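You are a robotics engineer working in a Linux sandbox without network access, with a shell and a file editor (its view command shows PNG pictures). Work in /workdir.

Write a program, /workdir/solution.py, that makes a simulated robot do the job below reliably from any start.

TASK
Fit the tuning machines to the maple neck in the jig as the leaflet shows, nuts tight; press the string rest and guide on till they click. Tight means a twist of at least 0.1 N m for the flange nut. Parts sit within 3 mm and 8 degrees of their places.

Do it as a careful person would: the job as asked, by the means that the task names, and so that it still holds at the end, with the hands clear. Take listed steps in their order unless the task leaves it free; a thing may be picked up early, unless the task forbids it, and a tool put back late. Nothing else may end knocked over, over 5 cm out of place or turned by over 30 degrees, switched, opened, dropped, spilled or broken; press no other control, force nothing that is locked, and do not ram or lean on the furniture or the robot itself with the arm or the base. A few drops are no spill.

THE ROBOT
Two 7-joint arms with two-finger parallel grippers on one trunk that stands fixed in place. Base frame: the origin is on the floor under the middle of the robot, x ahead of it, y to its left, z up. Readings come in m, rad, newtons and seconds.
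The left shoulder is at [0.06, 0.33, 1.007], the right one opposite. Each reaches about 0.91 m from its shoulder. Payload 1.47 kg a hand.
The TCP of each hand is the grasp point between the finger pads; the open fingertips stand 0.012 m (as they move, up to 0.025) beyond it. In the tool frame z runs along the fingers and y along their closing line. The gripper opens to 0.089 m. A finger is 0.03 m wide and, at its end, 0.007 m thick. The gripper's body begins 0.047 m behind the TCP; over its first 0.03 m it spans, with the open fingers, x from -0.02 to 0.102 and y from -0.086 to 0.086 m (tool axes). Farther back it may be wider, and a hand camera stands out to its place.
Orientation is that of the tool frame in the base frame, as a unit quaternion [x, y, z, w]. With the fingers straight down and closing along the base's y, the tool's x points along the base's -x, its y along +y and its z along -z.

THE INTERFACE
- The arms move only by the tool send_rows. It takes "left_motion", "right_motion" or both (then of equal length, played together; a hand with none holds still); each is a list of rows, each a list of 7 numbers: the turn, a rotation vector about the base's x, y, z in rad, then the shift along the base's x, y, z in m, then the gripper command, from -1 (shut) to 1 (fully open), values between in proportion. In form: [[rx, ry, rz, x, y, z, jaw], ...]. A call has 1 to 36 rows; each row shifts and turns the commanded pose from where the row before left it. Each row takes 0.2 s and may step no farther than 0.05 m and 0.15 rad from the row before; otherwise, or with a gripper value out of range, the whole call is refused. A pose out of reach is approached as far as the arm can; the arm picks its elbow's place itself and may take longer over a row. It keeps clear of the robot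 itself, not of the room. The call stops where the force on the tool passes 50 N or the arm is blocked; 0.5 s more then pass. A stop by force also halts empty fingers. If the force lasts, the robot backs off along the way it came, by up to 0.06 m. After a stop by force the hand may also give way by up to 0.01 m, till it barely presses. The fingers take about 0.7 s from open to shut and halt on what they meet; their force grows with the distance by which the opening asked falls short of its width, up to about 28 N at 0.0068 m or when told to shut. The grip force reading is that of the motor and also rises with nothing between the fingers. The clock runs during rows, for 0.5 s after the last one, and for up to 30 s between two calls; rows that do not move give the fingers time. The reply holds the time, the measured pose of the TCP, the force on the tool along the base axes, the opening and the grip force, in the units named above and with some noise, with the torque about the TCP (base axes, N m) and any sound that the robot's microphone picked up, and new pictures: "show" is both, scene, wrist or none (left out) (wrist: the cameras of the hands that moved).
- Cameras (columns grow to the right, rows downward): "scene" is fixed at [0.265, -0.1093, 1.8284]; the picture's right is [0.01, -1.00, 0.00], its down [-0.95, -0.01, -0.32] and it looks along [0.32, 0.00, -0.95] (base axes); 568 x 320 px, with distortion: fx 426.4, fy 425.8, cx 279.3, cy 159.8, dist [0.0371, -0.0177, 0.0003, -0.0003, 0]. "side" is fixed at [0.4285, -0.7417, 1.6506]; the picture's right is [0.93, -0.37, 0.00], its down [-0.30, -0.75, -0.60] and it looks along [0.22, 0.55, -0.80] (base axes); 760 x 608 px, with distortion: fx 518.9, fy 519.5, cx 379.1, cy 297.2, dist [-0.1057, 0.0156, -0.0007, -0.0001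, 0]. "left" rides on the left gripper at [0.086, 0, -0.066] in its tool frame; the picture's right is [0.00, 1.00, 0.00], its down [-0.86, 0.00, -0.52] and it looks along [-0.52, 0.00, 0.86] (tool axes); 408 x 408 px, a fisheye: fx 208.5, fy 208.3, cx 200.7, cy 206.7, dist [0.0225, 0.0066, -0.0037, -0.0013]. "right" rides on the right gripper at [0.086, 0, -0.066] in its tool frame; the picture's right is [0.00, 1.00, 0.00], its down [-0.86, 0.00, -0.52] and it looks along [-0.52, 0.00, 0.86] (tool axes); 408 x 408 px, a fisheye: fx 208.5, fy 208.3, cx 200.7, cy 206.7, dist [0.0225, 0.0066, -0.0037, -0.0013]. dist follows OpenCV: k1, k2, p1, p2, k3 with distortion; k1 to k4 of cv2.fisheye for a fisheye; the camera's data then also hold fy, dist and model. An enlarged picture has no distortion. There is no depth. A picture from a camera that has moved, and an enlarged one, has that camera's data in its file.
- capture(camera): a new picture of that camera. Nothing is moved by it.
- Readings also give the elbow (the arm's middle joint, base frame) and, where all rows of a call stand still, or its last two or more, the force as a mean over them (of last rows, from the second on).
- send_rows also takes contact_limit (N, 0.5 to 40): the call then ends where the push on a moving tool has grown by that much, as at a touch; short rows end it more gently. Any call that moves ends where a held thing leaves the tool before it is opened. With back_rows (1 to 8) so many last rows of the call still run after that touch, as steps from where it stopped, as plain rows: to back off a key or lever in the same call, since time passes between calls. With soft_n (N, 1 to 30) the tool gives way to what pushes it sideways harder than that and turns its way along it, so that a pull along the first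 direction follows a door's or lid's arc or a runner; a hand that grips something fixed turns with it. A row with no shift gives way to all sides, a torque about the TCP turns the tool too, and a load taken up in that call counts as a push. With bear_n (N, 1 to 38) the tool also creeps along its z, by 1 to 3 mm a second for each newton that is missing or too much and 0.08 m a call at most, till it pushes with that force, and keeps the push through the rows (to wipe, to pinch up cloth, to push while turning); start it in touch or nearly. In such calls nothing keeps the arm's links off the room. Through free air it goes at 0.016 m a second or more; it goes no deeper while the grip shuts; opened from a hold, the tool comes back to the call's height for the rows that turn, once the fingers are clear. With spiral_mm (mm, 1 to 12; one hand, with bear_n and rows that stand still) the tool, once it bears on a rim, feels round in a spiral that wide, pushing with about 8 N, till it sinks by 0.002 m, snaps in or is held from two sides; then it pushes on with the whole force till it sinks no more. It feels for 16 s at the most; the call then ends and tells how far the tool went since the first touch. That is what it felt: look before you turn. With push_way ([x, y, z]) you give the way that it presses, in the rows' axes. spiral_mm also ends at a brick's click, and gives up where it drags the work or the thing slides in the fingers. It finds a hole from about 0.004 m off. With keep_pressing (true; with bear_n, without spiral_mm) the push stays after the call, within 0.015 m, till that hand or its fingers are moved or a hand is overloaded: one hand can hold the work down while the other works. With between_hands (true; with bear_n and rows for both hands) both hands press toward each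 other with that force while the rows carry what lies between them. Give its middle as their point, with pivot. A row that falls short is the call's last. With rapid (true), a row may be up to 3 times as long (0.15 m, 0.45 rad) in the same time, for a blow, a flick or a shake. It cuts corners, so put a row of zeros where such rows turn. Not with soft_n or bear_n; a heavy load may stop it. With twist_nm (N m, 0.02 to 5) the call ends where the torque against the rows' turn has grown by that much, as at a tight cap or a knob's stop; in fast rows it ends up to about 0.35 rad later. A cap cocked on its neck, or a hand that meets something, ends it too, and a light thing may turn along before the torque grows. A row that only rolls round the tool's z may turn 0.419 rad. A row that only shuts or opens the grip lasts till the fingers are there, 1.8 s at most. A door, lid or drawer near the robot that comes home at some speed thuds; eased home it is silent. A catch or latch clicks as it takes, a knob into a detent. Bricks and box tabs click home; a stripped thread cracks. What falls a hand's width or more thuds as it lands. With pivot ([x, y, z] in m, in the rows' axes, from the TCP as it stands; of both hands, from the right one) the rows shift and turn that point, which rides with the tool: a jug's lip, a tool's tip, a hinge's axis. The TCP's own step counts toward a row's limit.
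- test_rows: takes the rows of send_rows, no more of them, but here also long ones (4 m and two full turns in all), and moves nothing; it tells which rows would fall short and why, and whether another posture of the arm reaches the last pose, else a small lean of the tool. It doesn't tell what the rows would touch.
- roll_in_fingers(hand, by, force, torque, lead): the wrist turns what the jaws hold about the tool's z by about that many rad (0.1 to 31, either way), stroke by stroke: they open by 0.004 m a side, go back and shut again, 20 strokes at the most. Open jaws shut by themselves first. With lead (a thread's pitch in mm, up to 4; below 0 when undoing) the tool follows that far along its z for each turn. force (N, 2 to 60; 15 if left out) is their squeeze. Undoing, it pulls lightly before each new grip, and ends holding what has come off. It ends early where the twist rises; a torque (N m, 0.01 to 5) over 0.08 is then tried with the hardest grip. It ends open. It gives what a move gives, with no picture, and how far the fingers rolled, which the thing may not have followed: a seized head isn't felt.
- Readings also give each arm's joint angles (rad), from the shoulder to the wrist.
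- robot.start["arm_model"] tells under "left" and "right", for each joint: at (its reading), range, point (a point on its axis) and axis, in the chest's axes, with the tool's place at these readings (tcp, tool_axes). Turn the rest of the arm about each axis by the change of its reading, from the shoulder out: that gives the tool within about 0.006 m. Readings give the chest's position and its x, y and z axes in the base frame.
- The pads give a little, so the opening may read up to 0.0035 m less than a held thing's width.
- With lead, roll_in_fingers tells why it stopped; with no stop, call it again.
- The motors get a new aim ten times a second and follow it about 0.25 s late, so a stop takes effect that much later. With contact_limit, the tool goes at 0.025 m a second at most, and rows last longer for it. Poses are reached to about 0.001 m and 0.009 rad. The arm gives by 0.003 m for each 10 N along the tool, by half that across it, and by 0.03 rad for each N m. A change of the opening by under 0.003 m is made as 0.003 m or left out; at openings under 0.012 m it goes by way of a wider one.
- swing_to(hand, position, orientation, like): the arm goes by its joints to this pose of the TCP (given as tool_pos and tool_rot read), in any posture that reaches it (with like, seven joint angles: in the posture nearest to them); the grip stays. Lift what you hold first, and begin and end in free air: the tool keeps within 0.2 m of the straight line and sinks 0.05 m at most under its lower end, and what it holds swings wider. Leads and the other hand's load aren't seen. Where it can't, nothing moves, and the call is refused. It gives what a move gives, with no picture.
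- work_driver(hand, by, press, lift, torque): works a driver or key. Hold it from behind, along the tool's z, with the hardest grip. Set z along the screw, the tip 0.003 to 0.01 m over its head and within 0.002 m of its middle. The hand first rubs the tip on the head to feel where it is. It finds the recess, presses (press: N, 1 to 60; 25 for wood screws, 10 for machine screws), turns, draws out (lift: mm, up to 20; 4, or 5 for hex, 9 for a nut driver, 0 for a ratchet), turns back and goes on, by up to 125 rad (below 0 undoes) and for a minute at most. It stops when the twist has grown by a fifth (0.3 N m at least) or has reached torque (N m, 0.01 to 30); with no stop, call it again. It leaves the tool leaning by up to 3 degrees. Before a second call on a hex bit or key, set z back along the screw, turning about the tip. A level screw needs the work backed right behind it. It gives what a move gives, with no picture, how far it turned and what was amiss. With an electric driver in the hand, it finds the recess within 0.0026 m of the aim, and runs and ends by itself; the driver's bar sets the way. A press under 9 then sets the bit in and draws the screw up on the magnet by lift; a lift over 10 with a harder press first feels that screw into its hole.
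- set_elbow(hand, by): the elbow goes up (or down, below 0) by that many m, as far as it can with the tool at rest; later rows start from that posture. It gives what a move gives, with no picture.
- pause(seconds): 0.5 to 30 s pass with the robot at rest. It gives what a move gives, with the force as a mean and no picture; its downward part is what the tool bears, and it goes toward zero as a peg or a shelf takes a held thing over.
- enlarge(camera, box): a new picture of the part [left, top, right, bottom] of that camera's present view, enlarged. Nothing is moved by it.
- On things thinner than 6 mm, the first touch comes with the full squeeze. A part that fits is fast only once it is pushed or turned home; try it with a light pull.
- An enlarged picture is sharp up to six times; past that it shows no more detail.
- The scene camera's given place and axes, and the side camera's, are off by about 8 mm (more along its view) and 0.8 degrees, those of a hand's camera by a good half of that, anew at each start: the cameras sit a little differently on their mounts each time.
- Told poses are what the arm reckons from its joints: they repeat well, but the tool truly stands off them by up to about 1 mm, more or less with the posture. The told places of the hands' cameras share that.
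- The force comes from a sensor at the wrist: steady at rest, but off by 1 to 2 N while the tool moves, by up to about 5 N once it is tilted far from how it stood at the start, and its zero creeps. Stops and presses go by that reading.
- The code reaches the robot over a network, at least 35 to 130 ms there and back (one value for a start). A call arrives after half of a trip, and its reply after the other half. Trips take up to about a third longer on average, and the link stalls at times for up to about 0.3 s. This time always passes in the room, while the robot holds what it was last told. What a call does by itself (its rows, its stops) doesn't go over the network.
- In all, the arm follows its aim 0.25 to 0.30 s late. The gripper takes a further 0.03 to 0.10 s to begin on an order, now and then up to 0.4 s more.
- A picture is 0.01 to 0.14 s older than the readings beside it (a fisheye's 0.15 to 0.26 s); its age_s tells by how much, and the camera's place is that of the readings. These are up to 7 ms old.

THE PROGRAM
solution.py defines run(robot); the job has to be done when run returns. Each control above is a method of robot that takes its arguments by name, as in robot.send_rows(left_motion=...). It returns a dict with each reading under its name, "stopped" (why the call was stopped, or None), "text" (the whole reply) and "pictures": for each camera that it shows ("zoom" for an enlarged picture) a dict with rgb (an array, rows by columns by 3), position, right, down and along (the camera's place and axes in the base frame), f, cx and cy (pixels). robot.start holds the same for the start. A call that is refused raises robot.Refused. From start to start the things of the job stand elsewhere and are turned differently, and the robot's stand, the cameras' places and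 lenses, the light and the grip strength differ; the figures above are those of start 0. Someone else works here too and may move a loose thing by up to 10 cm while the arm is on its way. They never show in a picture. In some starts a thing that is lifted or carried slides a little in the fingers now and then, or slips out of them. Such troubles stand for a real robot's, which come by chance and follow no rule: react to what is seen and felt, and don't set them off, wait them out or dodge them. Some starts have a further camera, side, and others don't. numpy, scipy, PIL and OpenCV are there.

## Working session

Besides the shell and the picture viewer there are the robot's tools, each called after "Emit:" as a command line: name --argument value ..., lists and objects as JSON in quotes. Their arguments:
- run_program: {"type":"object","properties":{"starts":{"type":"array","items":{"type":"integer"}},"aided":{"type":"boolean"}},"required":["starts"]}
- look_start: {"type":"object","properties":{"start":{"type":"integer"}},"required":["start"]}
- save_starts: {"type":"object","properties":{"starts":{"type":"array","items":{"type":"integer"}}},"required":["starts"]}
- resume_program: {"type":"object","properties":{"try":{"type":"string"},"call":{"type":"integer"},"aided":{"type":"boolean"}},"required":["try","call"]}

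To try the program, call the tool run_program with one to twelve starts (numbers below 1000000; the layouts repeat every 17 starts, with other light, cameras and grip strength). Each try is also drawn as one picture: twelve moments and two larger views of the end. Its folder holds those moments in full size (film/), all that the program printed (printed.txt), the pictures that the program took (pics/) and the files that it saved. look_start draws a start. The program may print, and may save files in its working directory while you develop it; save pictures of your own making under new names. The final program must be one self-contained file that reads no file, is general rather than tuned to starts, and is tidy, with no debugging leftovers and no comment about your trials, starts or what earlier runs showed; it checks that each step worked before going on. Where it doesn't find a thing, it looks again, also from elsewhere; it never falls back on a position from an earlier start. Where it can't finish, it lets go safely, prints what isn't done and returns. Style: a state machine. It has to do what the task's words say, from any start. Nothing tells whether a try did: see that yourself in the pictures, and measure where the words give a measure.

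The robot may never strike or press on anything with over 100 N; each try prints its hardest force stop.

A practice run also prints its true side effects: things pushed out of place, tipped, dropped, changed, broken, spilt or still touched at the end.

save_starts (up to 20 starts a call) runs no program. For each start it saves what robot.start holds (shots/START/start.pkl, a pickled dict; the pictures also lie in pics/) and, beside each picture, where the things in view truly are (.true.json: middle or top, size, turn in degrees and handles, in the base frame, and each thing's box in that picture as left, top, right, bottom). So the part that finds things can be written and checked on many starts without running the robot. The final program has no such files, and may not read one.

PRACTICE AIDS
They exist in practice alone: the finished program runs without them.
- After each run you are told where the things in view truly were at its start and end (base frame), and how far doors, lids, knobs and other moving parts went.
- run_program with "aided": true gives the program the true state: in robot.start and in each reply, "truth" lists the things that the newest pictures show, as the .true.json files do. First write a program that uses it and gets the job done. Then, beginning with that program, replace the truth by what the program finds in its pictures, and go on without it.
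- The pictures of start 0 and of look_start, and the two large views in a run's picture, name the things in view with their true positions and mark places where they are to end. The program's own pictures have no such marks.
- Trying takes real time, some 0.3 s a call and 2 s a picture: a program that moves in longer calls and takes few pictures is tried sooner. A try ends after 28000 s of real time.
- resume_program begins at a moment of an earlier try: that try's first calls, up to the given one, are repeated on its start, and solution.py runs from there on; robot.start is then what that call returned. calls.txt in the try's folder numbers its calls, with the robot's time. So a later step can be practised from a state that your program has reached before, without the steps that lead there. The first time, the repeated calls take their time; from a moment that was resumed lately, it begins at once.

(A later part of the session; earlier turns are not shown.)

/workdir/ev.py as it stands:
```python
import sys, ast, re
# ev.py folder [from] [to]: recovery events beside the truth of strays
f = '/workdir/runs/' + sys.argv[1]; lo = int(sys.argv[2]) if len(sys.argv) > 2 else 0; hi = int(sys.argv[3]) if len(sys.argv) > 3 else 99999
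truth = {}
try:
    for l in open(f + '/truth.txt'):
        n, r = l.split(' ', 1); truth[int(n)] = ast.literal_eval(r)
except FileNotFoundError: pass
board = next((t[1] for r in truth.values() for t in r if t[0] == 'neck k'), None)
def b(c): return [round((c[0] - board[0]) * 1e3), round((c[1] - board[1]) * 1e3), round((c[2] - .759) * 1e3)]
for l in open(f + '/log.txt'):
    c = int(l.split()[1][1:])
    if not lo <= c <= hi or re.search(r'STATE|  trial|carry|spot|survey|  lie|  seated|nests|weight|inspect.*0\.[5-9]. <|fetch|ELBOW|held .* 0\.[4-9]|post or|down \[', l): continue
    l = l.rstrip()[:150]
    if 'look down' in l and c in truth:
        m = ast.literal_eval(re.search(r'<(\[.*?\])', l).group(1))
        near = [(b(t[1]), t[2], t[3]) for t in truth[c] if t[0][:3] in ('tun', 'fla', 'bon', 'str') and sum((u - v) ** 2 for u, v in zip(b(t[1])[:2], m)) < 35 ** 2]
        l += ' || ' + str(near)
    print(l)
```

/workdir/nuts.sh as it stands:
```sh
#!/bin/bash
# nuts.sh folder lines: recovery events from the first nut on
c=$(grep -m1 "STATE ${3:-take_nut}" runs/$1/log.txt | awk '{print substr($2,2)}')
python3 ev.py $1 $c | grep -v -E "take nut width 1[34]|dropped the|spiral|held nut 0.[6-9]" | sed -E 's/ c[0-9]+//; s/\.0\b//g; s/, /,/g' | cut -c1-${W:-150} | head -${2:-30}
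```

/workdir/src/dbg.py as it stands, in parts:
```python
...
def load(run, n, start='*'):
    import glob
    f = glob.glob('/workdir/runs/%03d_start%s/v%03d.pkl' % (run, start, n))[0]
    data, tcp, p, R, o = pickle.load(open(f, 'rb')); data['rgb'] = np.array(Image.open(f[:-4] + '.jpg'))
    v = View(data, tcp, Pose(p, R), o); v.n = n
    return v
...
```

Emit:
run_program --starts '[153,154,155,156,157,159,162,164,165,166,168,169]' --aided true

```text
start 153: the program ran to its end; ended at 2863 s after 1592 calls; force stops 0; side effects: none; picture: runs/045_start153/film.png
truly, at the start (base frame, m): tuning machine middle [0.752, 0.276, 0.781], turned -84.0 degrees; tuning machine middle [0.752, 0.205, 0.781], turned -98.0 degrees; tuning machine middle [0.752, 0.139, 0.781], turned -87.0 degrees; tuning machine middle [0.669, 0.271, 0.781], turned -165.0 degrees; tuning machine middle [0.682, 0.189, 0.781], turned -81.0 degrees; tuning machine middle [0.666, 0.127, 0.781], turned 145.0 degrees; maple neck middle [0.587, -0.273, 0.784], turned -90.0 degrees; flange nut middle [0.613, 0.29, 0.763], turned -90.0 degrees; flange nut middle [0.613, 0.244, 0.763], turned -73.0 degrees; flange nut middle [0.613, 0.198, 0.763], turned -56.0 degrees; flange nut middle [0.567, 0.27, 0.763], turned -39.0 degrees; flange nut middle [0.554, 0.227, 0.763], turned 79.0 degrees; flange nut middle [0.587, 0.153, 0.763], turned -38.0 degrees; bone string rest middle [0.531, 0.172, 0.762], turned 152.0 degrees; string guide middle [0.596, 0.111, 0.765], turned -173.0 degrees; neck kit board middle [0.665, -0.14, 0.76], turned -90.0 degrees
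truly, at the end (base frame, m): tuning machine middle [0.68, 0.0, 0.796], turned 87.0 degrees; tuning machine middle [0.758, -0.081, 0.796], turned -92.0 degrees; tuning machine middle [0.758, -0.001, 0.796], turned -92.0 degrees; tuning machine middle [0.68, -0.04, 0.796], turned 88.0 degrees; tuning machine middle [0.758, -0.041, 0.796], turned -92.0 degrees; tuning machine middle [0.68, -0.08, 0.796], turned 88.0 degrees; maple neck middle [0.719, -0.272, 0.799], turned -90.0 degrees; flange nut middle [0.743, -0.04, 0.804], turned -175.0 degrees; flange nut middle [0.743, -0.08, 0.804], turned -120.0 degrees; flange nut middle [0.743, 0.0, 0.804], turned -48.0 degrees; flange nut middle [0.695, -0.08, 0.804], turned -41.0 degrees; flange nut middle [0.695, 0.0, 0.804], turned 82.0 degrees; flange nut middle [0.695, -0.04, 0.804], turned -77.0 degrees; bone string rest middle [0.719, -0.138, 0.812], turned 91.0 degrees; string guide middle [0.719, -0.106, 0.806], turned -156.0 degrees; red electric guitar middle [0.21, 0.521, 1.641], turned 0.0 degrees
seat_tuner: the tuner has shifted in the fingers
set_nut: the nut has slipped out of the fingers
Done

start 154: the program ran to its end; ended at 2218 s after 1078 calls; force stops 0; side effects: none; picture: runs/045_start154/film.png
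truly, at the start (base frame, m): tuning machine middle [0.412, 0.19, 0.781], turned -19.0 degrees; tuning machine middle [0.561, 0.222, 0.781], turned 150.0 degrees; tuning machine middle [0.564, 0.291, 0.781], turned -6.0 degrees; tuning machine middle [0.482, 0.254, 0.781], turned -94.0 degrees; tuning machine middle [0.479, 0.215, 0.781], turned 87.0 degrees; tuning machine middle [0.488, 0.092, 0.781], turned 27.0 degrees; maple neck middle [0.387, -0.273, 0.784], turned -90.0 degrees; flange nut middle [0.514, 0.328, 0.758], turned 52.0 degrees; flange nut middle [0.5, 0.157, 0.763], turned -139.0 degrees; flange nut middle [0.42, 0.14, 0.763], turned 13.0 degrees; flange nut middle [0.4, 0.283, 0.763], turned 82.0 degrees; flange nut middle [0.351, 0.245, 0.763], turned -124.0 degrees; flange nut middle [0.343, 0.181, 0.763], turned 176.0 degrees; bone string rest middle [0.333, 0.129, 0.762], turned 174.0 degrees; string guide middle [0.387, 0.132, 0.765], turned -90.0 degrees; neck kit board middle [0.465, -0.14, 0.76], turned -90.0 degrees
truly, at the end (base frame, m): tuning machine middle [0.557, -0.041, 0.796], turned -90.0 degrees; tuning machine middle [0.48, -0.04, 0.796], turned 88.0 degrees; tuning machine middle [0.558, -0.001, 0.796], turned -92.0 degrees; tuning machine middle [0.558, -0.08, 0.796], turned -91.0 degrees; tuning machine middle [0.48, -0.08, 0.796], turned 88.0 degrees; tuning machine middle [0.48, 0.0, 0.796], turned 88.0 degrees; maple neck middle [0.519, -0.273, 0.799], turned -90.0 degrees; flange nut middle [0.495, -0.001, 0.804], turned 48.0 degrees; flange nut middle [0.495, -0.081, 0.804], turned -153.0 degrees; flange nut middle [0.543, -0.08, 0.804], turned -25.0 degrees; flange nut middle [0.542, -0.04, 0.804], turned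 135.0 degrees; flange nut middle [0.543, 0.0, 0.804], turned -137.0 degrees; flange nut middle [0.495, -0.041, 0.804], turned 147.0 degrees; bone string rest middle [0.518, -0.139, 0.812], turned 91.0 degrees; string guide middle [0.518, -0.107, 0.806], turned -134.0 degrees; neck jig middle [0.519, -0.27, 0.776], turned -90.0 degrees
take_nut: the nut is not between the fingers
Done

start 155: the program ran to its end; ended at 1984 s after 989 calls; force stops 0; side effects: none; picture: runs/045_start155/film.png
truly, at the start (base frame, m): tuning machine middle [0.552, 0.376, 0.781], turned -84.0 degrees; tuning machine middle [0.553, 0.326, 0.781], turned 3.0 degrees; tuning machine middle [0.552, 0.24, 0.781], turned -87.0 degrees; tuning machine middle [0.478, 0.361, 0.781], turned 22.0 degrees; tuning machine middle [0.491, 0.257, 0.781], turned 23.0 degrees; tuning machine middle [0.508, 0.185, 0.781], turned 108.0 degrees; maple neck middle [0.387, -0.173, 0.784], turned -90.0 degrees; flange nut middle [0.363, 0.414, 0.763], turned -3.0 degrees; flange nut middle [0.413, 0.344, 0.763], turned -73.0 degrees; flange nut middle [0.413, 0.298, 0.763], turned -56.0 degrees; flange nut middle [0.367, 0.37, 0.763], turned -39.0 degrees; flange nut middle [0.367, 0.324, 0.763], turned -22.0 degrees; flange nut middle [0.348, 0.265, 0.763], turned -25.0 degrees; bone string rest middle [0.417, 0.225, 0.762], turned 36.0 degrees; string guide middle [0.555, 0.19, 0.765], turned 4.0 degrees; neck kit board middle [0.465, -0.04, 0.76], turned -90.0 degrees
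truly, at the end (base frame, m): tuning machine middle [0.559, 0.099, 0.796], turned -92.0 degrees; tuning machine middle [0.481, 0.101, 0.796], turned 87.0 degrees; tuning machine middle [0.559, 0.019, 0.796], turned -92.0 degrees; tuning machine middle [0.481, 0.061, 0.796], turned 88.0 degrees; tuning machine middle [0.559, 0.059, 0.796], turned -92.0 degrees; tuning machine middle [0.481, 0.021, 0.796], turned 87.0 degrees; maple neck middle [0.52, -0.173, 0.799], turned -90.0 degrees; flange nut middle [0.496, 0.1, 0.804], turned -111.0 degrees; flange nut middle [0.496, 0.06, 0.804], turned -135.0 degrees; flange nut middle [0.496, 0.02, 0.804], turned -76.0 degrees; flange nut middle [0.544, 0.06, 0.804], turned -78.0 degrees; flange nut middle [0.544, 0.1, 0.804], turned -71.0 degrees; flange nut middle [0.544, 0.02, 0.804], turned -79.0 degrees; bone string rest middle [0.52, -0.038, 0.812], turned 89.0 degrees; string guide middle [0.52, -0.007, 0.806], turned -116.0 degrees; neck leaflet middle [0.678, -0.265, 0.893], turned -90.0 degrees
set_nut: the nut has slipped out of the fingers
1760 c887 v126 ELBOW [0.1148, 0.4422, 1.2771]
Done

start 156: the program ran to its end; ended at 2087 s after 1030 calls; force stops 0; side effects: none; picture: runs/045_start156/film.png
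truly, at the start (base frame, m): tuning machine middle [0.683, 0.275, 0.781], turned -156.0 degrees; tuning machine middle [0.628, 0.206, 0.781], turned -101.0 degrees; tuning machine middle [0.652, 0.14, 0.781], turned -87.0 degrees; tuning machine middle [0.535, 0.274, 0.781], turned -98.0 degrees; tuning machine middle [0.574, 0.182, 0.781], turned -168.0 degrees; tuning machine middle [0.543, 0.11, 0.781], turned -159.0 degrees; maple neck middle [0.487, -0.273, 0.784], turned -90.0 degrees; flange nut middle [0.598, 0.306, 0.763], turned 44.0 degrees; flange nut middle [0.448, 0.171, 0.763], turned 134.0 degrees; flange nut middle [0.529, 0.205, 0.763], turned -112.0 degrees; flange nut middle [0.607, 0.252, 0.763], turned 169.0 degrees; flange nut middle [0.483, 0.272, 0.763], turned -143.0 degrees; flange nut middle [0.515, 0.158, 0.763], turned -173.0 degrees; bone string rest middle [0.462, 0.08, 0.762], turned 58.0 degrees; string guide middle [0.679, 0.071, 0.765], turned 130.0 degrees; neck kit board middle [0.565, -0.14, 0.76], turned -90.0 degrees
truly, at the end (base frame, m): tuning machine middle [0.581, -0.039, 0.796], turned 87.0 degrees; tuning machine middle [0.659, -0.04, 0.796], turned -93.0 degrees; tuning machine middle [0.659, -0.08, 0.796], turned -92.0 degrees; tuning machine middle [0.581, 0.001, 0.796], turned 87.0 degrees; tuning machine middle [0.581, -0.079, 0.796], turned 88.0 degrees; tuning machine middle [0.659, 0.0, 0.796], turned -93.0 degrees; maple neck middle [0.621, -0.272, 0.799], turned -90.0 degrees; flange nut middle [0.596, -0.04, 0.804], turned -45.0 degrees; flange nut middle [0.596, 0.0, 0.804], turned 105.0 degrees; flange nut middle [0.644, -0.08, 0.804], turned -100.0 degrees; flange nut middle [0.644, 0.0, 0.804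], turned 105.0 degrees; flange nut middle [0.644, -0.04, 0.804], turned 168.0 degrees; flange nut middle [0.596, -0.08, 0.804], turned 166.0 degrees; bone string rest middle [0.62, -0.137, 0.812], turned 91.0 degrees; string guide middle [0.62, -0.106, 0.806], turned 145.0 degrees; neck jig middle [0.62, -0.27, 0.776], turned -90.0 degrees
Done

start 157: the program ran to its end; ended at 1959 s after 983 calls; force stops 0; side effects: none; picture: runs/045_start157/film.png
truly, at the start (base frame, m): tuning machine middle [0.552, 0.326, 0.781], turned -84.0 degrees; tuning machine middle [0.552, 0.255, 0.781], turned -98.0 degrees; tuning machine middle [0.567, 0.192, 0.781], turned 122.0 degrees; tuning machine middle [0.486, 0.314, 0.781], turned 115.0 degrees; tuning machine middle [0.482, 0.239, 0.781], turned -81.0 degrees; tuning machine middle [0.448, 0.179, 0.781], turned 31.0 degrees; maple neck middle [0.387, -0.223, 0.784], turned -90.0 degrees; flange nut middle [0.331, 0.35, 0.763], turned 151.0 degrees; flange nut middle [0.413, 0.294, 0.763], turned -73.0 degrees; flange nut middle [0.413, 0.248, 0.763], turned -56.0 degrees; flange nut middle [0.357, 0.314, 0.763], turned 54.0 degrees; flange nut middle [0.367, 0.274, 0.763], turned -22.0 degrees; flange nut middle [0.367, 0.228, 0.763], turned -5.0 degrees; bone string rest middle [0.352, 0.125, 0.762], turned 9.0 degrees; string guide middle [0.505, 0.184, 0.765], turned 20.0 degrees; parcel middle [0.642, 0.47, 0.785], turned -90.0 degrees
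truly, at the end (base frame, m): tuning machine middle [0.553, 0.05, 0.796], turned -92.0 degrees; tuning machine middle [0.554, -0.03, 0.796], turned -92.0 degrees; tuning machine middle [0.475, 0.05, 0.796], turned 88.0 degrees; tuning machine middle [0.476, -0.03, 0.796], turned 89.0 degrees; tuning machine middle [0.554, 0.01, 0.796], turned -92.0 degrees; tuning machine middle [0.476, 0.01, 0.796], turned 88.0 degrees; maple neck middle [0.516, -0.223, 0.799], turned -89.0 degrees; flange nut middle [0.49, 0.05, 0.804], turned 74.0 degrees; flange nut middle [0.539, 0.01, 0.804], turned -136.0 degrees; flange nut middle [0.539, -0.03, 0.804], turned -73.0 degrees; flange nut middle [0.538, 0.05, 0.804], turned -19.0 degrees; flange nut middle [0.491, -0.03, 0.804], turned -86.0 degrees; flange nut middle [0.491, 0.01, 0.804], turned -73.0 degrees; bone string rest middle [0.515, -0.088, 0.812], turned 90.0 degrees; string guide middle [0.515, -0.057, 0.806], turned -71.0 degrees; neck jig middle [0.517, -0.22, 0.776], turned -90.0 degrees
set_nut: the nut has slipped out of the fingers
1735 c881 v126 ELBOW [0.169, 0.463, 1.2501]
Done

start 159: the program ran to its end; ended at 2160 s after 1040 calls; force stops 0; side effects: none; picture: runs/045_start159/film.png
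truly, at the start (base frame, m): tuning machine middle [0.735, 0.366, 0.781], turned -35.0 degrees; tuning machine middle [0.704, 0.304, 0.781], turned -48.0 degrees; tuning machine middle [0.732, 0.253, 0.781], turned -88.0 degrees; tuning machine middle [0.632, 0.354, 0.781], turned -94.0 degrees; tuning machine middle [0.621, 0.281, 0.781], turned 30.0 degrees; tuning machine middle [0.734, 0.183, 0.781], turned -80.0 degrees; maple neck middle [0.537, -0.173, 0.784], turned -90.0 degrees; flange nut middle [0.473, 0.282, 0.759], turned 43.0 degrees; flange nut middle [0.563, 0.344, 0.763], turned -73.0 degrees; flange nut middle [0.569, 0.26, 0.763], turned -30.0 degrees; flange nut middle [0.517, 0.37, 0.763], turned -39.0 degrees; flange nut middle [0.517, 0.324, 0.763], turned -22.0 degrees; flange nut middle [0.517, 0.242, 0.763], turned -35.0 degrees; bone string rest middle [0.54, 0.188, 0.765], turned -90.0 degrees; string guide middle [0.653, 0.219, 0.765], turned 74.0 degrees; neck kit board middle [0.615, -0.04, 0.76], turned -90.0 degrees
truly, at the end (base frame, m): tuning machine middle [0.63, 0.1, 0.796], turned 88.0 degrees; tuning machine middle [0.708, 0.019, 0.796], turned -92.0 degrees; tuning machine middle [0.708, 0.059, 0.796], turned -92.0 degrees; tuning machine middle [0.63, 0.02, 0.796], turned 88.0 degrees; tuning machine middle [0.708, 0.099, 0.796], turned -92.0 degrees; tuning machine middle [0.63, 0.06, 0.796], turned 88.0 degrees; maple neck middle [0.67, -0.174, 0.799], turned -90.0 degrees; flange nut middle [0.645, 0.1, 0.804], turned -4.0 degrees; flange nut middle [0.645, 0.06, 0.804], turned -134.0 degrees; flange nut middle [0.693, 0.02, 0.804], turned -72.0 degrees; flange nut middle [0.693, 0.1, 0.804], turned -59.0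 degrees; flange nut middle [0.645, 0.02, 0.804], turned -72.0 degrees; flange nut middle [0.693, 0.06, 0.804], turned -75.0 degrees; bone string rest middle [0.67, -0.039, 0.812], turned -90.0 degrees; string guide middle [0.67, -0.008, 0.806], turned -61.0 degrees; neck jig middle [0.669, -0.17, 0.776], turned -90.0 degrees
Done

start 162: the program ran to its end; ended at 2068 s after 1029 calls; force stops 0; side effects: none; picture: runs/045_start162/film.png
truly, at the start (base frame, m): tuning machine middle [0.689, 0.322, 0.781], turned -8.0 degrees; tuning machine middle [0.725, 0.255, 0.781], turned -56.0 degrees; tuning machine middle [0.702, 0.189, 0.781], turned -87.0 degrees; tuning machine middle [0.632, 0.304, 0.781], turned -94.0 degrees; tuning machine middle [0.626, 0.242, 0.781], turned 10.0 degrees; tuning machine middle [0.758, 0.136, 0.781], turned -76.0 degrees; maple neck middle [0.537, -0.223, 0.784], turned -90.0 degrees; flange nut middle [0.474, 0.298, 0.759], turned -86.0 degrees; flange nut middle [0.551, 0.322, 0.763], turned -101.0 degrees; flange nut middle [0.563, 0.248, 0.763], turned -56.0 degrees; flange nut middle [0.587, 0.199, 0.763], turned 62.0 degrees; flange nut middle [0.517, 0.274, 0.763], turned -22.0 degrees; flange nut middle [0.5, 0.195, 0.763], turned 28.0 degrees; bone string rest middle [0.54, 0.138, 0.765], turned -90.0 degrees; string guide middle [0.632, 0.116, 0.765], turned -63.0 degrees; neck kit board middle [0.615, -0.09, 0.76], turned -90.0 degrees
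truly, at the end (base frame, m): tuning machine middle [0.709, 0.049, 0.796], turned -92.0 degrees; tuning machine middle [0.709, 0.009, 0.796], turned -92.0 degrees; tuning machine middle [0.709, -0.031, 0.796], turned -92.0 degrees; tuning machine middle [0.631, -0.03, 0.796], turned 88.0 degrees; tuning machine middle [0.631, 0.01, 0.796], turned 87.0 degrees; tuning machine middle [0.631, 0.05, 0.796], turned 87.0 degrees; maple neck middle [0.671, -0.223, 0.799], turned -90.0 degrees; flange nut middle [0.646, 0.05, 0.804], turned -136.0 degrees; flange nut middle [0.646, -0.03, 0.804], turned -137.0 degrees; flange nut middle [0.694, 0.05, 0.804], turned -72.0 degrees; flange nut middle [0.694, 0.01, 0.804], turned 74.0 degrees; flange nut middle [0.646, 0.01, 0.804], turned -78.0 degrees; flange nut middle [0.694, -0.03, 0.804], turned 16.0 degrees; bone string rest middle [0.67, -0.088, 0.812], turned -89.0 degrees; string guide middle [0.67, -0.057, 0.806], turned 120.0 degrees; neck jig middle [0.67, -0.22, 0.776], turned -90.0 degrees
take_guide: the string guide is not where it seemed to be
take_guide: the string guide is not where it seemed to be
Done

start 164: the program ran to its end; ended at 2341 s after 1158 calls; force stops 0; side effects: none; picture: runs/045_start164/film.png
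truly, at the start (base frame, m): tuning machine middle [0.652, 0.327, 0.781], turned -84.0 degrees; tuning machine middle [0.664, 0.271, 0.781], turned -171.0 degrees; tuning machine middle [0.652, 0.19, 0.781], turned -87.0 degrees; tuning machine middle [0.596, 0.328, 0.781], turned 1.0 degrees; tuning machine middle [0.553, 0.3, 0.781], turned -12.0 degrees; tuning machine middle [0.582, 0.167, 0.781], turned -96.0 degrees; maple neck middle [0.487, -0.223, 0.784], turned -90.0 degrees; flange nut middle [0.71, 0.337, 0.754], turned 169.0 degrees; flange nut middle [0.599, 0.258, 0.763], turned 171.0 degrees; flange nut middle [0.513, 0.248, 0.763], turned -56.0 degrees; flange nut middle [0.467, 0.32, 0.763], turned -39.0 degrees; flange nut middle [0.467, 0.274, 0.763], turned -22.0 degrees; flange nut middle [0.498, 0.212, 0.763], turned 175.0 degrees; bone string rest middle [0.453, 0.146, 0.762], turned 1.0 degrees; string guide middle [0.65, 0.128, 0.765], turned -120.0 degrees; parcel middle [0.742, 0.47, 0.785], turned -90.0 degrees
truly, at the end (base frame, m): tuning machine middle [0.581, 0.051, 0.796], turned 87.0 degrees; tuning machine middle [0.581, -0.029, 0.796], turned 87.0 degrees; tuning machine middle [0.659, 0.01, 0.796], turned -93.0 degrees; tuning machine middle [0.659, 0.05, 0.796], turned -93.0 degrees; tuning machine middle [0.581, 0.011, 0.796], turned 88.0 degrees; tuning machine middle [0.659, -0.03, 0.796], turned -93.0 degrees; maple neck middle [0.62, -0.222, 0.799], turned -90.0 degrees; flange nut middle [0.596, 0.05, 0.804], turned 14.0 degrees; flange nut middle [0.644, -0.029, 0.804], turned 103.0 degrees; flange nut middle [0.596, -0.03, 0.804], turned -76.0 degrees; flange nut middle [0.644, 0.011, 0.804], turned -73.0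 degrees; flange nut middle [0.596, 0.011, 0.804], turned -71.0 degrees; flange nut middle [0.644, 0.051, 0.804], turned 161.0 degrees; bone string rest middle [0.621, -0.088, 0.812], turned 90.0 degrees; string guide middle [0.621, -0.056, 0.806], turned -120.0 degrees; neck jig middle [0.62, -0.22, 0.776], turned -90.0 degrees
take_nut: something is in the way of the left hand
take_nut: something is in the way of the left hand
take_nut: something is in the way of the left hand
take_nut: no nut is to be seen
take_nut: something is in the way of the left hand
take_nut: something is in the way of the left hand
take_nut: something is in the way of the left hand
take_nut: something is in the way of the left hand
Done

start 165: the program ran to its end; ended at 2481 s after 1230 calls; force stops 0; side effects: none; picture: runs/045_start165/film.png
truly, at the start (base frame, m): tuning machine middle [0.602, 0.326, 0.781], turned -84.0 degrees; tuning machine middle [0.602, 0.255, 0.781], turned -98.0 degrees; tuning machine middle [0.618, 0.202, 0.781], turned -132.0 degrees; tuning machine middle [0.532, 0.304, 0.781], turned -94.0 degrees; tuning machine middle [0.532, 0.239, 0.781], turned -81.0 degrees; tuning machine middle [0.395, 0.133, 0.781], turned 79.0 degrees; maple neck middle [0.437, -0.223, 0.784], turned -90.0 degrees; flange nut middle [0.371, 0.273, 0.758], turned 45.0 degrees; flange nut middle [0.476, 0.204, 0.763], turned -102.0 degrees; flange nut middle [0.459, 0.299, 0.763], turned -149.0 degrees; flange nut middle [0.417, 0.32, 0.763], turned -39.0 degrees; flange nut middle [0.417, 0.274, 0.763], turned -22.0 degrees; flange nut middle [0.438, 0.211, 0.763], turned 90.0 degrees; bone string rest middle [0.53, 0.118, 0.762], turned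 70.0 degrees; string guide middle [0.554, 0.162, 0.765], turned -64.0 degrees; neck kit board middle [0.515, -0.09, 0.76], turned -90.0 degrees
truly, at the end (base frame, m): tuning machine middle [0.531, 0.051, 0.796], turned 87.0 degrees; tuning machine middle [0.609, -0.031, 0.796], turned -92.0 degrees; tuning machine middle [0.531, -0.029, 0.796], turned 88.0 degrees; tuning machine middle [0.609, 0.05, 0.796], turned -93.0 degrees; tuning machine middle [0.609, 0.009, 0.796], turned -92.0 degrees; tuning machine middle [0.531, 0.011, 0.796], turned 88.0 degrees; maple neck middle [0.571, -0.223, 0.799], turned -90.0 degrees; flange nut middle [0.546, 0.05, 0.804], turned -23.0 degrees; flange nut middle [0.594, 0.01, 0.804], turned -135.0 degrees; flange nut middle [0.594, 0.05, 0.804], turned 159.0 degrees; flange nut middle [0.546, -0.03, 0.804], turned -73.0 degrees; flange nut middle [0.546, 0.01, 0.804], turned -72.0 degrees; flange nut middle [0.594, -0.03, 0.804], turned 46.0 degrees; bone string rest middle [0.571, -0.088, 0.812], turned 90.0 degrees; string guide middle [0.57, -0.057, 0.806], turned 176.0 degrees; neck jig middle [0.57, -0.22, 0.776], turned -90.0 degrees
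Done

start 166: the program ran to its end; ended at 2008 s after 1036 calls; force stops 0; side effects: none; picture: runs/045_start166/film.png
truly, at the start (base frame, m): tuning machine middle [0.62, 0.27, 0.781], turned 119.0 degrees; tuning machine middle [0.602, 0.205, 0.781], turned -98.0 degrees; tuning machine middle [0.598, 0.155, 0.781], turned 69.0 degrees; tuning machine middle [0.541, 0.266, 0.781], turned 171.0 degrees; tuning machine middle [0.468, 0.156, 0.781], turned 82.0 degrees; tuning machine middle [0.532, 0.117, 0.781], turned -96.0 degrees; maple neck middle [0.437, -0.273, 0.784], turned -90.0 degrees; flange nut middle [0.37, 0.269, 0.754], turned 151.0 degrees; flange nut middle [0.478, 0.275, 0.763], turned -61.0 degrees; flange nut middle [0.48, 0.218, 0.763], turned 86.0 degrees; flange nut middle [0.518, 0.179, 0.763], turned -28.0 degrees; flange nut middle [0.417, 0.224, 0.763], turned -22.0 degrees; flange nut middle [0.421, 0.273, 0.763], turned -118.0 degrees; bone string rest middle [0.531, 0.076, 0.762], turned 52.0 degrees; string guide middle [0.486, 0.096, 0.765], turned 132.0 degrees; neck kit board middle [0.515, -0.14, 0.76], turned -90.0 degrees
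truly, at the end (base frame, m): tuning machine middle [0.53, 0.001, 0.796], turned 87.0 degrees; tuning machine middle [0.608, -0.08, 0.796], turned -92.0 degrees; tuning machine middle [0.53, -0.039, 0.796], turned 87.0 degrees; tuning machine middle [0.53, -0.079, 0.796], turned 88.0 degrees; tuning machine middle [0.608, 0.0, 0.796], turned -92.0 degrees; tuning machine middle [0.608, -0.04, 0.796], turned -92.0 degrees; maple neck middle [0.569, -0.273, 0.799], turned -90.0 degrees; flange nut middle [0.545, 0.0, 0.804], turned 133.0 degrees; flange nut middle [0.593, -0.04, 0.804], turned -76.0 degrees; flange nut middle [0.545, -0.08, 0.804], turned 28.0 degrees; flange nut middle [0.593, -0.08, 0.804], turned -90.0 degrees; flange nut middle [0.545, -0.04, 0.804], turned -76.0 degrees; flange nut middle [0.593, 0.0, 0.804], turned -138.0 degrees; bone string rest middle [0.569, -0.138, 0.812], turned 90.0 degrees; string guide middle [0.569, -0.107, 0.806], turned 13.0 degrees; neck jig middle [0.569, -0.27, 0.776], turned -90.0 degrees
take_nut: the nut is not between the fingers
Done

start 168: the program ran to its end; ended at 2488 s after 1240 calls; force stops 0; side effects: none; picture: runs/045_start168/film.png
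truly, at the start (base frame, m): tuning machine middle [0.702, 0.326, 0.781], turned -84.0 degrees; tuning machine middle [0.702, 0.255, 0.781], turned -98.0 degrees; tuning machine middle [0.702, 0.189, 0.781], turned -87.0 degrees; tuning machine middle [0.632, 0.304, 0.781], turned -94.0 degrees; tuning machine middle [0.632, 0.239, 0.781], turned -81.0 degrees; tuning machine middle [0.648, 0.143, 0.781], turned -83.0 degrees; maple neck middle [0.537, -0.223, 0.784], turned -90.0 degrees; flange nut middle [0.494, 0.38, 0.754], turned -47.0 degrees; flange nut middle [0.573, 0.19, 0.763], turned 51.0 degrees; flange nut middle [0.568, 0.279, 0.763], turned -42.0 degrees; flange nut middle [0.502, 0.216, 0.763], turned 55.0 degrees; flange nut middle [0.517, 0.274, 0.763], turned -22.0 degrees; flange nut middle [0.571, 0.243, 0.763], turned 179.0 degrees; bone string rest middle [0.729, 0.128, 0.762], turned -93.0 degrees; string guide middle [0.554, 0.11, 0.765], turned -1.0 degrees; neck kit board middle [0.615, -0.09, 0.76], turned -90.0 degrees
truly, at the end (base frame, m): tuning machine middle [0.632, -0.029, 0.796], turned 87.0 degrees; tuning machine middle [0.71, -0.031, 0.796], turned -93.0 degrees; tuning machine middle [0.71, 0.009, 0.796], turned -93.0 degrees; tuning machine middle [0.71, 0.049, 0.796], turned -93.0 degrees; tuning machine middle [0.632, 0.011, 0.796], turned 87.0 degrees; tuning machine middle [0.632, 0.051, 0.796], turned 87.0 degrees; maple neck middle [0.671, -0.223, 0.799], turned -90.0 degrees; flange nut middle [0.647, 0.05, 0.804], turned -165.0 degrees; flange nut middle [0.695, -0.03, 0.804], turned 71.0 degrees; flange nut middle [0.695, 0.05, 0.804], turned -75.0 degrees; flange nut middle [0.647, -0.03, 0.804], turned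 44.0 degrees; flange nut middle [0.647, 0.01, 0.804], turned -77.0 degrees; flange nut middle [0.695, 0.01, 0.804], turned -165.0 degrees; bone string rest middle [0.671, -0.089, 0.812], turned 90.0 degrees; string guide middle [0.671, -0.057, 0.806], turned 30.0 degrees; neck jig middle [0.67, -0.22, 0.776], turned -90.0 degrees
seat_tuner: the tuner does not go into its nest
Done

start 169: the program ran to its end; ended at 2008 s after 1011 calls; force stops 0; side effects: none; picture: runs/045_start169/film.png
truly, at the start (base frame, m): tuning machine middle [0.665, 0.385, 0.781], turned 13.0 degrees; tuning machine middle [0.65, 0.333, 0.781], turned -93.0 degrees; tuning machine middle [0.652, 0.24, 0.781], turned -87.0 degrees; tuning machine middle [0.582, 0.354, 0.781], turned -94.0 degrees; tuning machine middle [0.582, 0.289, 0.781], turned -81.0 degrees; tuning machine middle [0.582, 0.217, 0.781], turned -96.0 degrees; maple neck middle [0.487, -0.173, 0.784], turned -90.0 degrees; flange nut middle [0.477, 0.416, 0.763], turned 103.0 degrees; flange nut middle [0.513, 0.344, 0.763], turned -73.0 degrees; flange nut middle [0.471, 0.313, 0.763], turned 84.0 degrees; flange nut middle [0.521, 0.26, 0.763], turned 33.0 degrees; flange nut middle [0.518, 0.384, 0.763], turned 161.0 degrees; flange nut middle [0.467, 0.278, 0.763], turned -5.0 degrees; bone string rest middle [0.49, 0.188, 0.765], turned -90.0 degrees; string guide middle [0.551, 0.168, 0.765], turned 154.0 degrees; neck kit board middle [0.565, -0.04, 0.76], turned -90.0 degrees
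truly, at the end (base frame, m): tuning machine middle [0.583, 0.1, 0.796], turned 87.0 degrees; tuning machine middle [0.661, 0.099, 0.796], turned -93.0 degrees; tuning machine middle [0.66, 0.019, 0.796], turned -91.0 degrees; tuning machine middle [0.582, 0.02, 0.796], turned 87.0 degrees; tuning machine middle [0.661, 0.059, 0.796], turned -93.0 degrees; tuning machine middle [0.583, 0.06, 0.796], turned 87.0 degrees; maple neck middle [0.621, -0.173, 0.799], turned -90.0 degrees; flange nut middle [0.598, 0.099, 0.804], turned 12.0 degrees; flange nut middle [0.598, 0.059, 0.804], turned -136.0 degrees; flange nut middle [0.646, 0.099, 0.804], turned 62.0 degrees; flange nut middle [0.645, 0.019, 0.804], turned -17.0 degrees; flange nut middle [0.646, 0.059, 0.804], turned 66.0 degrees; flange nut middle [0.597, 0.019, 0.804], turned -44.0 degrees; bone string rest middle [0.621, -0.039, 0.812], turned -91.0 degrees; string guide middle [0.621, -0.007, 0.806], turned 155.0 degrees; neck jig middle [0.621, -0.171, 0.776], turned -90.0 degrees
seat_tuner: the tuner has shifted in the fingers
Done
```

```bash
cd /workdir; grep -h strain runs/045_*/log.txt | sed -E 's/^ *[0-9]+ c[0-9]+ v[0-9]+ strain //' | awk '{print}' | cut -c1-130 | head -90
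```

```text
[3.6, 2.3, 6.0, 10.0, 9.0, 8.0, 14.0, 8.4, 11.9, 14.8] idle 0.03 gap 0.17 width 14.40
[-0.1, -0.0, 0.9, -0.1, -0.0, -0.1, -1.1, -0.1, -1.0, 0.9, -1.0, -0.1, -0.0, -0.1] idle -0.01 gap 5.17 width 14.10
[-1.1, 8.9, 3.8, 9.8, 13.8, 9.8, 16.8] idle -1.93 gap 0.06 width 14.10
[5.1, 13.1, 12.1, 12.1, 11.1, 17.1, 15.1] idle 1.01 gap 0.00 width 14.40
[9.0, 5.1, 6.1, 11.1, 6.0, 14.0, 14.0] idle -1.01 gap 0.67 width 14.40
[8.0, 6.0, 3.0, 13.0, 6.0, 14.0, 8.0, 8.0, 9.0, 10.0, 20.0] idle -1.99 gap 0.67 width 14.40
[12.1, 7.6, 9.3, 11.4, 15.5, 14.3] idle -0.96 gap 0.17 width 14.10
[3.0, 6.0, 11.0, 11.0, 14.0, 10.0, 12.0, 14.0] idle -1.98 gap 0.67 width 14.40
[6.1, 7.1, 9.1, 9.0, 9.1, 13.0, 13.0, 13.0, 17.9, 17.9] idle -0.96 gap 0.67 width 14.40
[3.0, 4.9, 9.9, 4.9, 5.9, 10.9, 11.9, 9.9, 17.9, 12.9, 17.0] idle 0.03 gap 0.67 width 14.40
[4.0, 9.0, 10.0, 11.0, 7.0, 11.0, 13.0, 12.0, 16.0, 13.0, 20.0] idle -0.99 gap 0.67 width 14.40
[1.9, 3.9, 10.1, 6.9, 7.0, 10.0, 9.0, 7.0, 14.0, 11.0, 14.0] idle 1.00 gap 0.67 width 14.40
[5.0, 9.0, 7.0, 10.0, 7.0, 15.0, 9.9, 16.0] idle -0.99 gap 0.67 width 14.40
[2.0, 2.0, 4.0, 3.0, 8.0, 7.0, 8.0, 14.0, 10.0, 13.0, 13.0, 14.0] idle 2.00 gap 0.67 width 14.50
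[1.0, 5.0, 12.0, 10.0, 12.0, 7.0, 13.0, 16.0, 11.0, 13.0, 18.0] idle 1.00 gap 0.67 width 14.50
[8.0, 4.0, 10.0, 6.0, 14.0, 11.0, 15.0] idle 0.99 gap 0.67 width 13.90
[3.0, 6.0, 7.0, 6.9, 7.0, 7.0, 13.1, 14.1, 12.0, 9.0, 15.0] idle -0.03 gap 0.67 width 14.50
[3.0, 7.0, 6.0, 5.0, 7.0, 6.0, 6.0, 15.0, 11.0, 16.0] idle 0.98 gap 0.67 width 14.50
[1.9, 3.9, 9.0, 5.0, 3.9, 9.0, 6.9, 6.9, 10.0, 16.0, 12.0, 12.9, 16.9] idle 2.03 gap 0.67 width 14.50
[1.0, 10.0, 2.0, 13.0, 8.0, 18.0, 15.0] idle 1.99 gap 0.67 width 14.30
[9.1, 9.1, 8.1, 9.0, 8.0, 17.1, 12.0, 14.0] idle -0.03 gap 0.67 width 14.30
[4.9, 7.0, 8.1, 8.0, 7.1, 9.9, 8.0, 15.0, 19.0] idle 0.02 gap 0.67 width 14.30
[4.0, 5.0, 7.0, 6.0, 11.0, 8.0, 12.0, 13.0, 16.0, 16.0] idle 1.02 gap 0.67 width 14.30
[4.0, 7.0, 8.0, 10.0, 10.0, 9.0, 10.0, 18.0, 17.0] idle 0.98 gap 0.67 width 14.30
[6.0, 6.0, 7.0, 9.0, 9.0, 8.0, 12.0, 14.0, 18.0] idle 0.98 gap 0.67 width 14.30
[3.0, 3.0, 10.0, 6.0, 6.0, 10.0, 13.0, 15.0, 14.0] idle -0.00 gap 0.67 width 14.50
[7.0, 4.0, 6.0, 8.0, 11.0, 11.0, 11.0, 13.0, 19.0, 16.0] idle 0.98 gap 0.67 width 14.50
[5.0, 7.0, 8.0, 9.0, 9.0, 10.0, 13.9, 19.0] idle -0.02 gap 0.67 width 13.90
[7.0, 7.0, 5.0, 8.0, 11.0, 12.0, 10.0, 10.9, 13.0, 12.0, 22.0, 18.0] idle -0.01 gap 0.67 width 14.50
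[5.0, 6.0, 7.9, 7.0, 8.0, 10.0, 13.0, 16.0, 17.0] idle 0.00 gap 0.67 width 14.50
[8.0, 6.1, 8.1, 12.1, 11.1, 10.0, 12.0, 12.0, 16.9, 15.1] idle 0.97 gap 0.67 width 14.50
[6.0, 6.0, 10.0, 8.0, 14.0, 9.0, 18.0] idle -0.00 gap 0.00 width 14.30
[3.0, 7.0, 6.0, 9.0, 11.0, 9.0, 12.0, 10.0, 17.0, 17.0] idle -0.02 gap 0.67 width 14.30
[5.8, 7.7, 7.7, 9.8, 12.8, 9.8, 8.9, 14.8, 13.9] idle 0.06 gap 0.67 width 14.30
[7.0, 5.0, 10.0, 7.9, 7.0, 11.0, 17.0, 14.0] idle 0.02 gap 0.67 width 14.30
[5.0, 5.0, 5.0, 8.0, 6.0, 7.0, 11.0, 21.0, 14.0] idle 1.02 gap 0.67 width 14.30
[3.0, 7.0, 7.0, 5.0, 9.0, 7.0, 12.0, 13.0, 10.0, 23.0, 13.0, 21.0] idle 0.95 gap 0.67 width 14.30
[3.0, 4.0, 5.0, 12.0, 5.0, 11.0, 12.0, 16.0, 17.0] idle 1.03 gap 0.67 width 14.40
[4.0, 8.1, 7.0, 7.0, 9.0, 9.0, 8.0, 15.0, 11.0, 16.0] idle 1.01 gap 0.67 width 14.40
[7.0, 14.0, 6.0, 10.0, 13.0, 17.0] idle 1.01 gap 0.00 width 14.40
[2.9, 6.9, 7.9, 7.0, 6.0, 7.0, 12.0, 19.9, 12.0, 15.0] idle 1.02 gap 0.67 width 14.40
[5.0, 4.0, 4.0, 7.0, 8.0, 12.0, 8.0, 9.0, 15.0, 13.0, 17.0] idle 1.00 gap 0.67 width 14.40
[8.0, 8.0, 6.0, 11.0, 11.0, 7.0, 13.0, 12.0, 15.0, 16.0] idle 0.96 gap 0.67 width 14.40
[2.0, 5.0, 6.0, 6.0, 6.0, 10.0, 13.0, 10.0, 17.0, 11.0, 16.0] idle -1.98 gap 0.67 width 14.40
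[8.0, 6.9, 8.0, 7.9, 8.9, 9.0, 13.0, 13.9, 14.0] idle -2.97 gap 0.67 width 14.40
[-0.1, 9.9, 9.8, 11.9, 9.9, 10.9, 9.0, 11.9, 10.0, 13.0, 19.0, 19.0] idle -2.03 gap 0.67 width 14.40
[6.1, 7.0, 7.0, 10.0, 10.1, 9.0, 10.0, 11.0, 17.0, 15.0] idle -3.01 gap 0.67 width 14.40
[4.1, 5.0, 10.0, 9.1, 10.1, 14.9, 6.0, 17.9] idle -2.08 gap 0.67 width 14.40
[8.1, 4.1, 6.1, 7.1, 9.1, 7.1, 7.9, 7.9, 18.9, 13.9] idle -2.02 gap 0.67 width 14.40
[8.1, 8.1, 7.1, 9.1, 10.1, 8.1, 10.0, 19.1, 16.1] idle -0.03 gap 0.67 width 14.30
[3.0, 2.0, 7.9, 5.0, 10.9, 8.0, 13.0, 9.9, 18.0, 14.9] idle 0.03 gap 0.67 width 14.30
[4.0, 5.0, 7.9, 8.0, 4.0, 9.0, 14.0, 16.0] idle 0.04 gap 0.67 width 13.90
[2.0, 2.0, 10.0, 3.0, 6.0, 12.0, 13.0, 12.0, 15.0, 10.0, 13.0, 12.0, 17.0] idle -0.03 gap 0.67 width 14.30
[2.0, 4.0, 15.0, 3.0, 9.0, 15.0] idle -0.99 gap 0.00 width 13.90
[3.0, 5.0, 10.0, 9.0, 13.0, 13.0, 6.0, 10.0, 9.0, 12.0, 19.0, 9.0, 13.0, 22.0] idle 0.01 gap 0.67 width 14.30
[9.0, 7.0, 10.0, 11.0, 7.0, 10.0, 14.0, 12.0, 13.0, 15.0] idle 0.03 gap 0.67 width 14.40
[3.0, 8.0, 3.0, 8.0, 9.0, 6.0, 12.0, 12.0, 18.0, 18.0] idle -1.00 gap 0.67 width 14.40
[4.0, 6.8, 7.0, 9.8, 11.0, 8.8, 10.9, 12.0, 12.9, 14.8, 16.9] idle 0.01 gap 0.67 width 14.40
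[8.0, 5.8, 7.8, 5.8, 7.8, 6.8, 9.8, 10.9, 11.8, 15.9, 17.8] idle 0.01 gap 0.67 width 14.40
[6.9, 3.9, 5.8, 5.8, 6.9, 8.9, 15.0, 10.9, 10.9, 16.9] idle 0.03 gap 0.67 width 14.40
[3.0, 4.0, 6.0, 8.9, 11.0, 10.0, 9.0, 18.0, 12.9, 11.0, 16.9] idle -0.99 gap 0.67 width 14.40
[2.9, 9.0, 9.0, 12.0, 4.9, 9.0, 6.0, 12.0, 7.0, 11.0, 21.0, 17.0] idle 0.98 gap 0.67 width 14.30
[6.1, 10.0, 11.1, 8.1, 8.1, 11.0, 11.0, 15.1, 14.1] idle 0.99 gap 0.67 width 14.30
[3.0, 11.0, 6.0, 9.0, 16.0, 9.0, 11.0, 13.0, 20.0] idle 2.02 gap 0.00 width 14.30
[4.0, 6.0, 8.1, 6.0, 12.0, 8.1, 10.0, 15.0, 11.0, 14.0] idle 2.02 gap 0.67 width 14.30
[1.9, 7.0, 5.0, 6.0, 8.0, 10.0, 10.0, 12.0, 12.0, 18.0, 18.0] idle 2.01 gap 0.67 width 14.30
[12.0, 0.0, 12.0, 13.0, 7.0, 14.0, 11.0, 16.0] idle 1.00 gap 0.00 width 14.30
[9.0, 3.0, 5.0, 9.0, 13.0, 12.0, 11.0, 9.0, 18.0, 12.0, 22.0] idle -0.01 gap 0.67 width 14.30
[3.0, 3.0, 10.0, 7.0, 9.0, 8.0, 7.0, 8.1, 11.0, 11.0, 13.0, 17.0, 13.0, 16.0] idle -0.02 gap 0.67 width 14.30
[4.9, 3.9, 6.9, 10.9, 7.9, 10.0, 14.9, 15.0] idle -1.00 gap 0.67 width 14.30
[2.0, 5.0, 5.0, 9.0, 7.0, 9.0, 11.0, 10.0, 14.0, 18.0] idle -0.01 gap 0.67 width 14.30
[5.9, 3.9, 5.9, 6.9, 6.0, 8.0, 10.0, 13.0, 15.0, 24.0] idle 0.02 gap 0.67 width 14.30
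[6.0, 7.0, 2.0, 5.0, 6.0, 10.0, 16.0, 9.0, 12.0, 17.0] idle 1.00 gap 0.00 width 14.30
```

```bash
cd /workdir; W=170 ./nuts.sh 045_start164 60 | grep -v -E "nut on post|strain|down \["; grep -B4 -A3 ELBOW runs/045_start15[57]/log.txt | cut -c1-170
```

```text
 580 v84 inspect nut  1.37 1.42 <[33.7,347.9,0] yaw 51.4 tilt 0>
 633 v90 inspect nut  1.37 1.39 <[-98.2,409.8,0] yaw 20.9 tilt 0>
 680 v96 inspect nut  1.38 1.43 <[-67.1,301.9,0] yaw -5.1 tilt 0>
 726 v102 inspect nut  1.37 1.43 <[-52.1,337.8,0] yaw 4 tilt 0>
 779 v108 inspect nut  1.31 1.40 <[-98.2,363.7,0] yaw 38.1 tilt 0>
 826 v114 inspect nut  1.13 1.37 <[144.7,427,-9] yaw -10.9 tilt 0>
 839 v114 blocked [-0.1,-0.8,2.7] [-1.3,0.4,1.3]
 839 v114 TROUBLE something is in the way of the left hand
 854 v119 inspect nut  1.18 1.35 <[144.4,426.8,-9] yaw 49.3 tilt 0>
 866 v122 look down nut 1.62 <[145,427.1,-8.5] yaw 48.9 tilt 0.2> gap -8.47 || [([145,427,-5],169,0)]
 880 v122 blocked [1.2,0.1,4.1] [-1.1,0.3,1]
 880 v122 TROUBLE something is in the way of the left hand
 893 v127 inspect nut  0.75 1.38 <[144.7,426.9,-9] yaw 49.1 tilt 0>
 907 v127 blocked [-0.5,-0.9,2.2] [-1.6,0.1,1.6]
 907 v127 TROUBLE something is in the way of the left hand
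 926 v134 hunt [(8,[39,111,40]),(7,[86,152,40]),(4,[-160,298,-10]),(11,[72,9,51]),(7,[6,-48,14])
 936 v137 look down nut 0.43 <[68.1,15,49.4] yaw -115.6 tilt 92.2> gap -10.55 || []
 950 v140 look down nut 0.80 <[59,129.1,48.7] yaw 14.6 tilt 96.8> gap -1.22 || [([79,140,51],-180,0)]
 966 v143 look down nut 0.48 <[29.1,140.4,49.5] yaw -90.7 tilt 163.1> gap -1.40 || [([16,140,37],89,0)]
 982 v146 look down nut 0.48 <[92.9,162.6,48.5] yaw 10 tilt 90.5> gap -1.35 || [([94,140,37],-91,0),([79,140,51],-180,0)]
1001 v149 look down nut 0.44 <[-27.3,-26.3,32.9] yaw -70.8 tilt 100.4> gap 23.53 || []
1023 v152 look down nut 0.36 <[-154.4,267.8,-0.5] yaw 170.2 tilt 90.6> gap -0.35 || []
1043 v155 look down nut 0.25 <[-119.1,348.2,17.6] yaw -100 tilt 125.5> gap 6.44 || []
1058 v158 look down nut 0.44 <[142.6,212,1.5] yaw 11.5 tilt 144.3> gap -5.91 || []
1058 v158 TROUBLE no nut is to be seen
1077 v163 inspect nut  0.67 1.40 <[144.6,426.9,-9] yaw -10.9 tilt 0>
1087 v166 look down nut 1.50 <[144.9,426.9,-8.1] yaw 49.1 tilt 0.4> gap -8.06 || [([145,427,-5],169,0)]
1105 v166 blocked [1.6,-0.2,2.5] [-1.5,0.6,1.2]
1105 v166 TROUBLE something is in the way of the left hand
1117 v171 inspect nut  0.67 1.36 <[144.5,427,-9] yaw 49.1 tilt 0>
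1131 v171 blocked [-0.2,-1.3,2.3] [-2.1,0.4,0.9]
1131 v171 TROUBLE something is in the way of the left hand
1144 v176 inspect nut  0.70 1.35 <[144.8,427,-9] yaw 49.1 tilt 0>
1158 v176 blocked [-0.3,-0.9,2.7] [-1.7,1.2,-0.3]
1158 v176 TROUBLE something is in the way of the left hand
1170 v181 inspect nut  0.74 1.37 <[144.4,427,-9] yaw 49.2 tilt 0>
1184 v181 blocked [-0.1,-1,1.2] [-1.9,0.9,0.3]
1184 v181 TROUBLE something is in the way of the left hand
1197 v186 inspect nut  0.67 1.34 <[144.5,427,-9] yaw 49.2 tilt 0>
1214 v186 take nut width 15.50 winding -0.64 lean 0.00 miss [0,0.6,-0.3]
1225 v186 put down nut <[100,425,0] yaw -75 tilt 0> [0.2,-0.3,-0.3]
1240 v191 inspect nut  1.43 1.37 <[99.4,424,0] yaw 103 tilt 0>
2155 v206 inspect string rest flat 1.83 1.40 <[-112.1,236.3,0] yaw 93.9 tilt 0>
2164 v206 take string rest width 42.10 winding 28.93 lean 0.00 miss [0.3,-0.8,0.6]
2192 v206 hand over 6.10 [0.2,0,0.6]
2218 v206 stood [0.5,-0.5,1.1] width 6.10
2221 v206 regrip [0.4,-0.4,-0.4]
2227 v207 slot 0.70 <[0.3,-0.1,0] yaw 0 tilt 0>
runs/045_start155/log.txt-1608 c805 v125 strain [3.0, 7.0, 6.0, 5.0, 7.0, 6.0, 6.0, 15.0, 11.0, 16.0] idle 0.98 gap 0.67 width 14.50
runs/045_start155/log.txt-1612 c807 v125 STATE tighten_nut
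runs/045_start155/log.txt-1619 c810 v126 nut on post left 0 0.73 <[-0.5, 0.5, 6.0] yaw 29.4 tilt 0.0>
runs/045_start155/log.txt-1752 c884 v126 strain [1.9, 3.9, 9.0, 5.0, 3.9, 9.0, 6.9, 6.9, 10.0, 16.0, 12.0, 12.9, 16.9] idle 2.03 gap 0.67 width 14.50
runs/045_start155/log.txt:1760 c887 v126 ELBOW [0.1148, 0.4422, 1.2771]
runs/045_start155/log.txt-1774 c895 v129 STATE take_rest
runs/045_start155/log.txt-1779 c902 v133 survey [0, 0, 0, 1, 2]
runs/045_start155/log.txt-1785 c904 v134 inspect string rest flat 1.79 1.59 <[-48.5, 265.2, 0.0] yaw 132.3 tilt 0.0>
--
runs/045_start157/log.txt-1586 c803 v125 strain [5.0, 6.0, 7.9, 7.0, 8.0, 10.0, 13.0, 16.0, 17.0] idle 0.00 gap 0.67 width 14.50
runs/045_start157/log.txt-1590 c805 v125 STATE tighten_nut
runs/045_start157/log.txt-1596 c808 v126 nut on post left 0 0.74 <[-1.8, -0.2, 6.0] yaw 29.5 tilt 0.0>
runs/045_start157/log.txt-1727 c878 v126 strain [8.0, 6.1, 8.1, 12.1, 11.1, 10.0, 12.0, 12.0, 16.9, 15.1] idle 0.97 gap 0.67 width 14.50
runs/045_start157/log.txt:1735 c881 v126 ELBOW [0.169, 0.463, 1.2501]
runs/045_start157/log.txt-1749 c889 v129 STATE take_rest
runs/045_start157/log.txt-1754 c896 v133 survey [0, 0, 0, 1, 3]
runs/045_start157/log.txt-1760 c898 v134 inspect string rest flat 1.74 1.68 <[-113.6, 215.5, 0.0] yaw 102.4 tilt 0.0>
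```

```bash
cd /workdir; python3 - <<'E'
from PIL import Image
import glob
f='runs/045_start164/'
fs=[f+'v114.jpg',f+'v120.jpg',f+'v121.jpg',f+'v128.jpg',f+'v132.jpg',f+'v133.jpg']
ims=[Image.open(x).resize((480,480)).point(lambda v:int(255*(v/255)**0.6)) for x in fs]
m=Image.new('RGB',(1440,960))
for i,im in enumerate(ims): m.paste(im,(i%3*480,i//3*480))
m.save('/tmp/m.png')
E
grep -n -E "v(114|186) " runs/045_start164/log.txt | cut -c1-150; cat shots/11/pics/*scene*.true.json | python3 -c "
import json,sys
for t in json.load(sys.stdin):
    if not t['name'].startswith(('tuning','flange')): print({k:v for k,v in t.items() if k!='box'})" | cut -c1-200
```

```text
187: 826 c407 v114 inspect nut  1.13 1.37 <[144.7, 427.0, -9.0] yaw -10.9 tilt 0.0>
188: 826 c407 v114 fetch nut effort inf least 1.33
189: 839 c410 v114 blocked [-0.1, -0.8, 2.7] [-1.3, 0.4, 1.3]
190: 839 c410 v114 TROUBLE something is in the way of the left hand
191: 839 c410 v114 STATE recover
192: 842 c412 v114 STATE take_nut
794:1197 c583 v186 inspect nut  0.67 1.34 <[144.5, 427.0, -9.0] yaw 49.2 tilt 0.0>
795:1197 c583 v186 fetch nut effort inf least 1.33
796:1214 c588 v186 take nut width 15.50 winding -0.64 lean 0.00 miss [0.0, 0.6, -0.3]
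797:1216 c589 v186 weight 0.20
798:1216 c589 v186 carry 16 23.74 [25.0, 16.0, 16.0, 16.0, 16.0, 16.0, 16.0, 16.0]
799:1225 c591 v186 put down nut <[100.0, 425.0, 0.0] yaw -75.0 tilt 0.0> [0.2, -0.3, -0.3]
800:1228 c593 v186 STATE take_nutTraceback (most recent call last):
  File "<string>", line 4, in <module>
    if not t['name'].startswith(('tuning','flange')): print({k:v for k,v in t.items() if k!='box'})
           ~^^^^^^^^
TypeError: string indices must be integers, not 'str'
```

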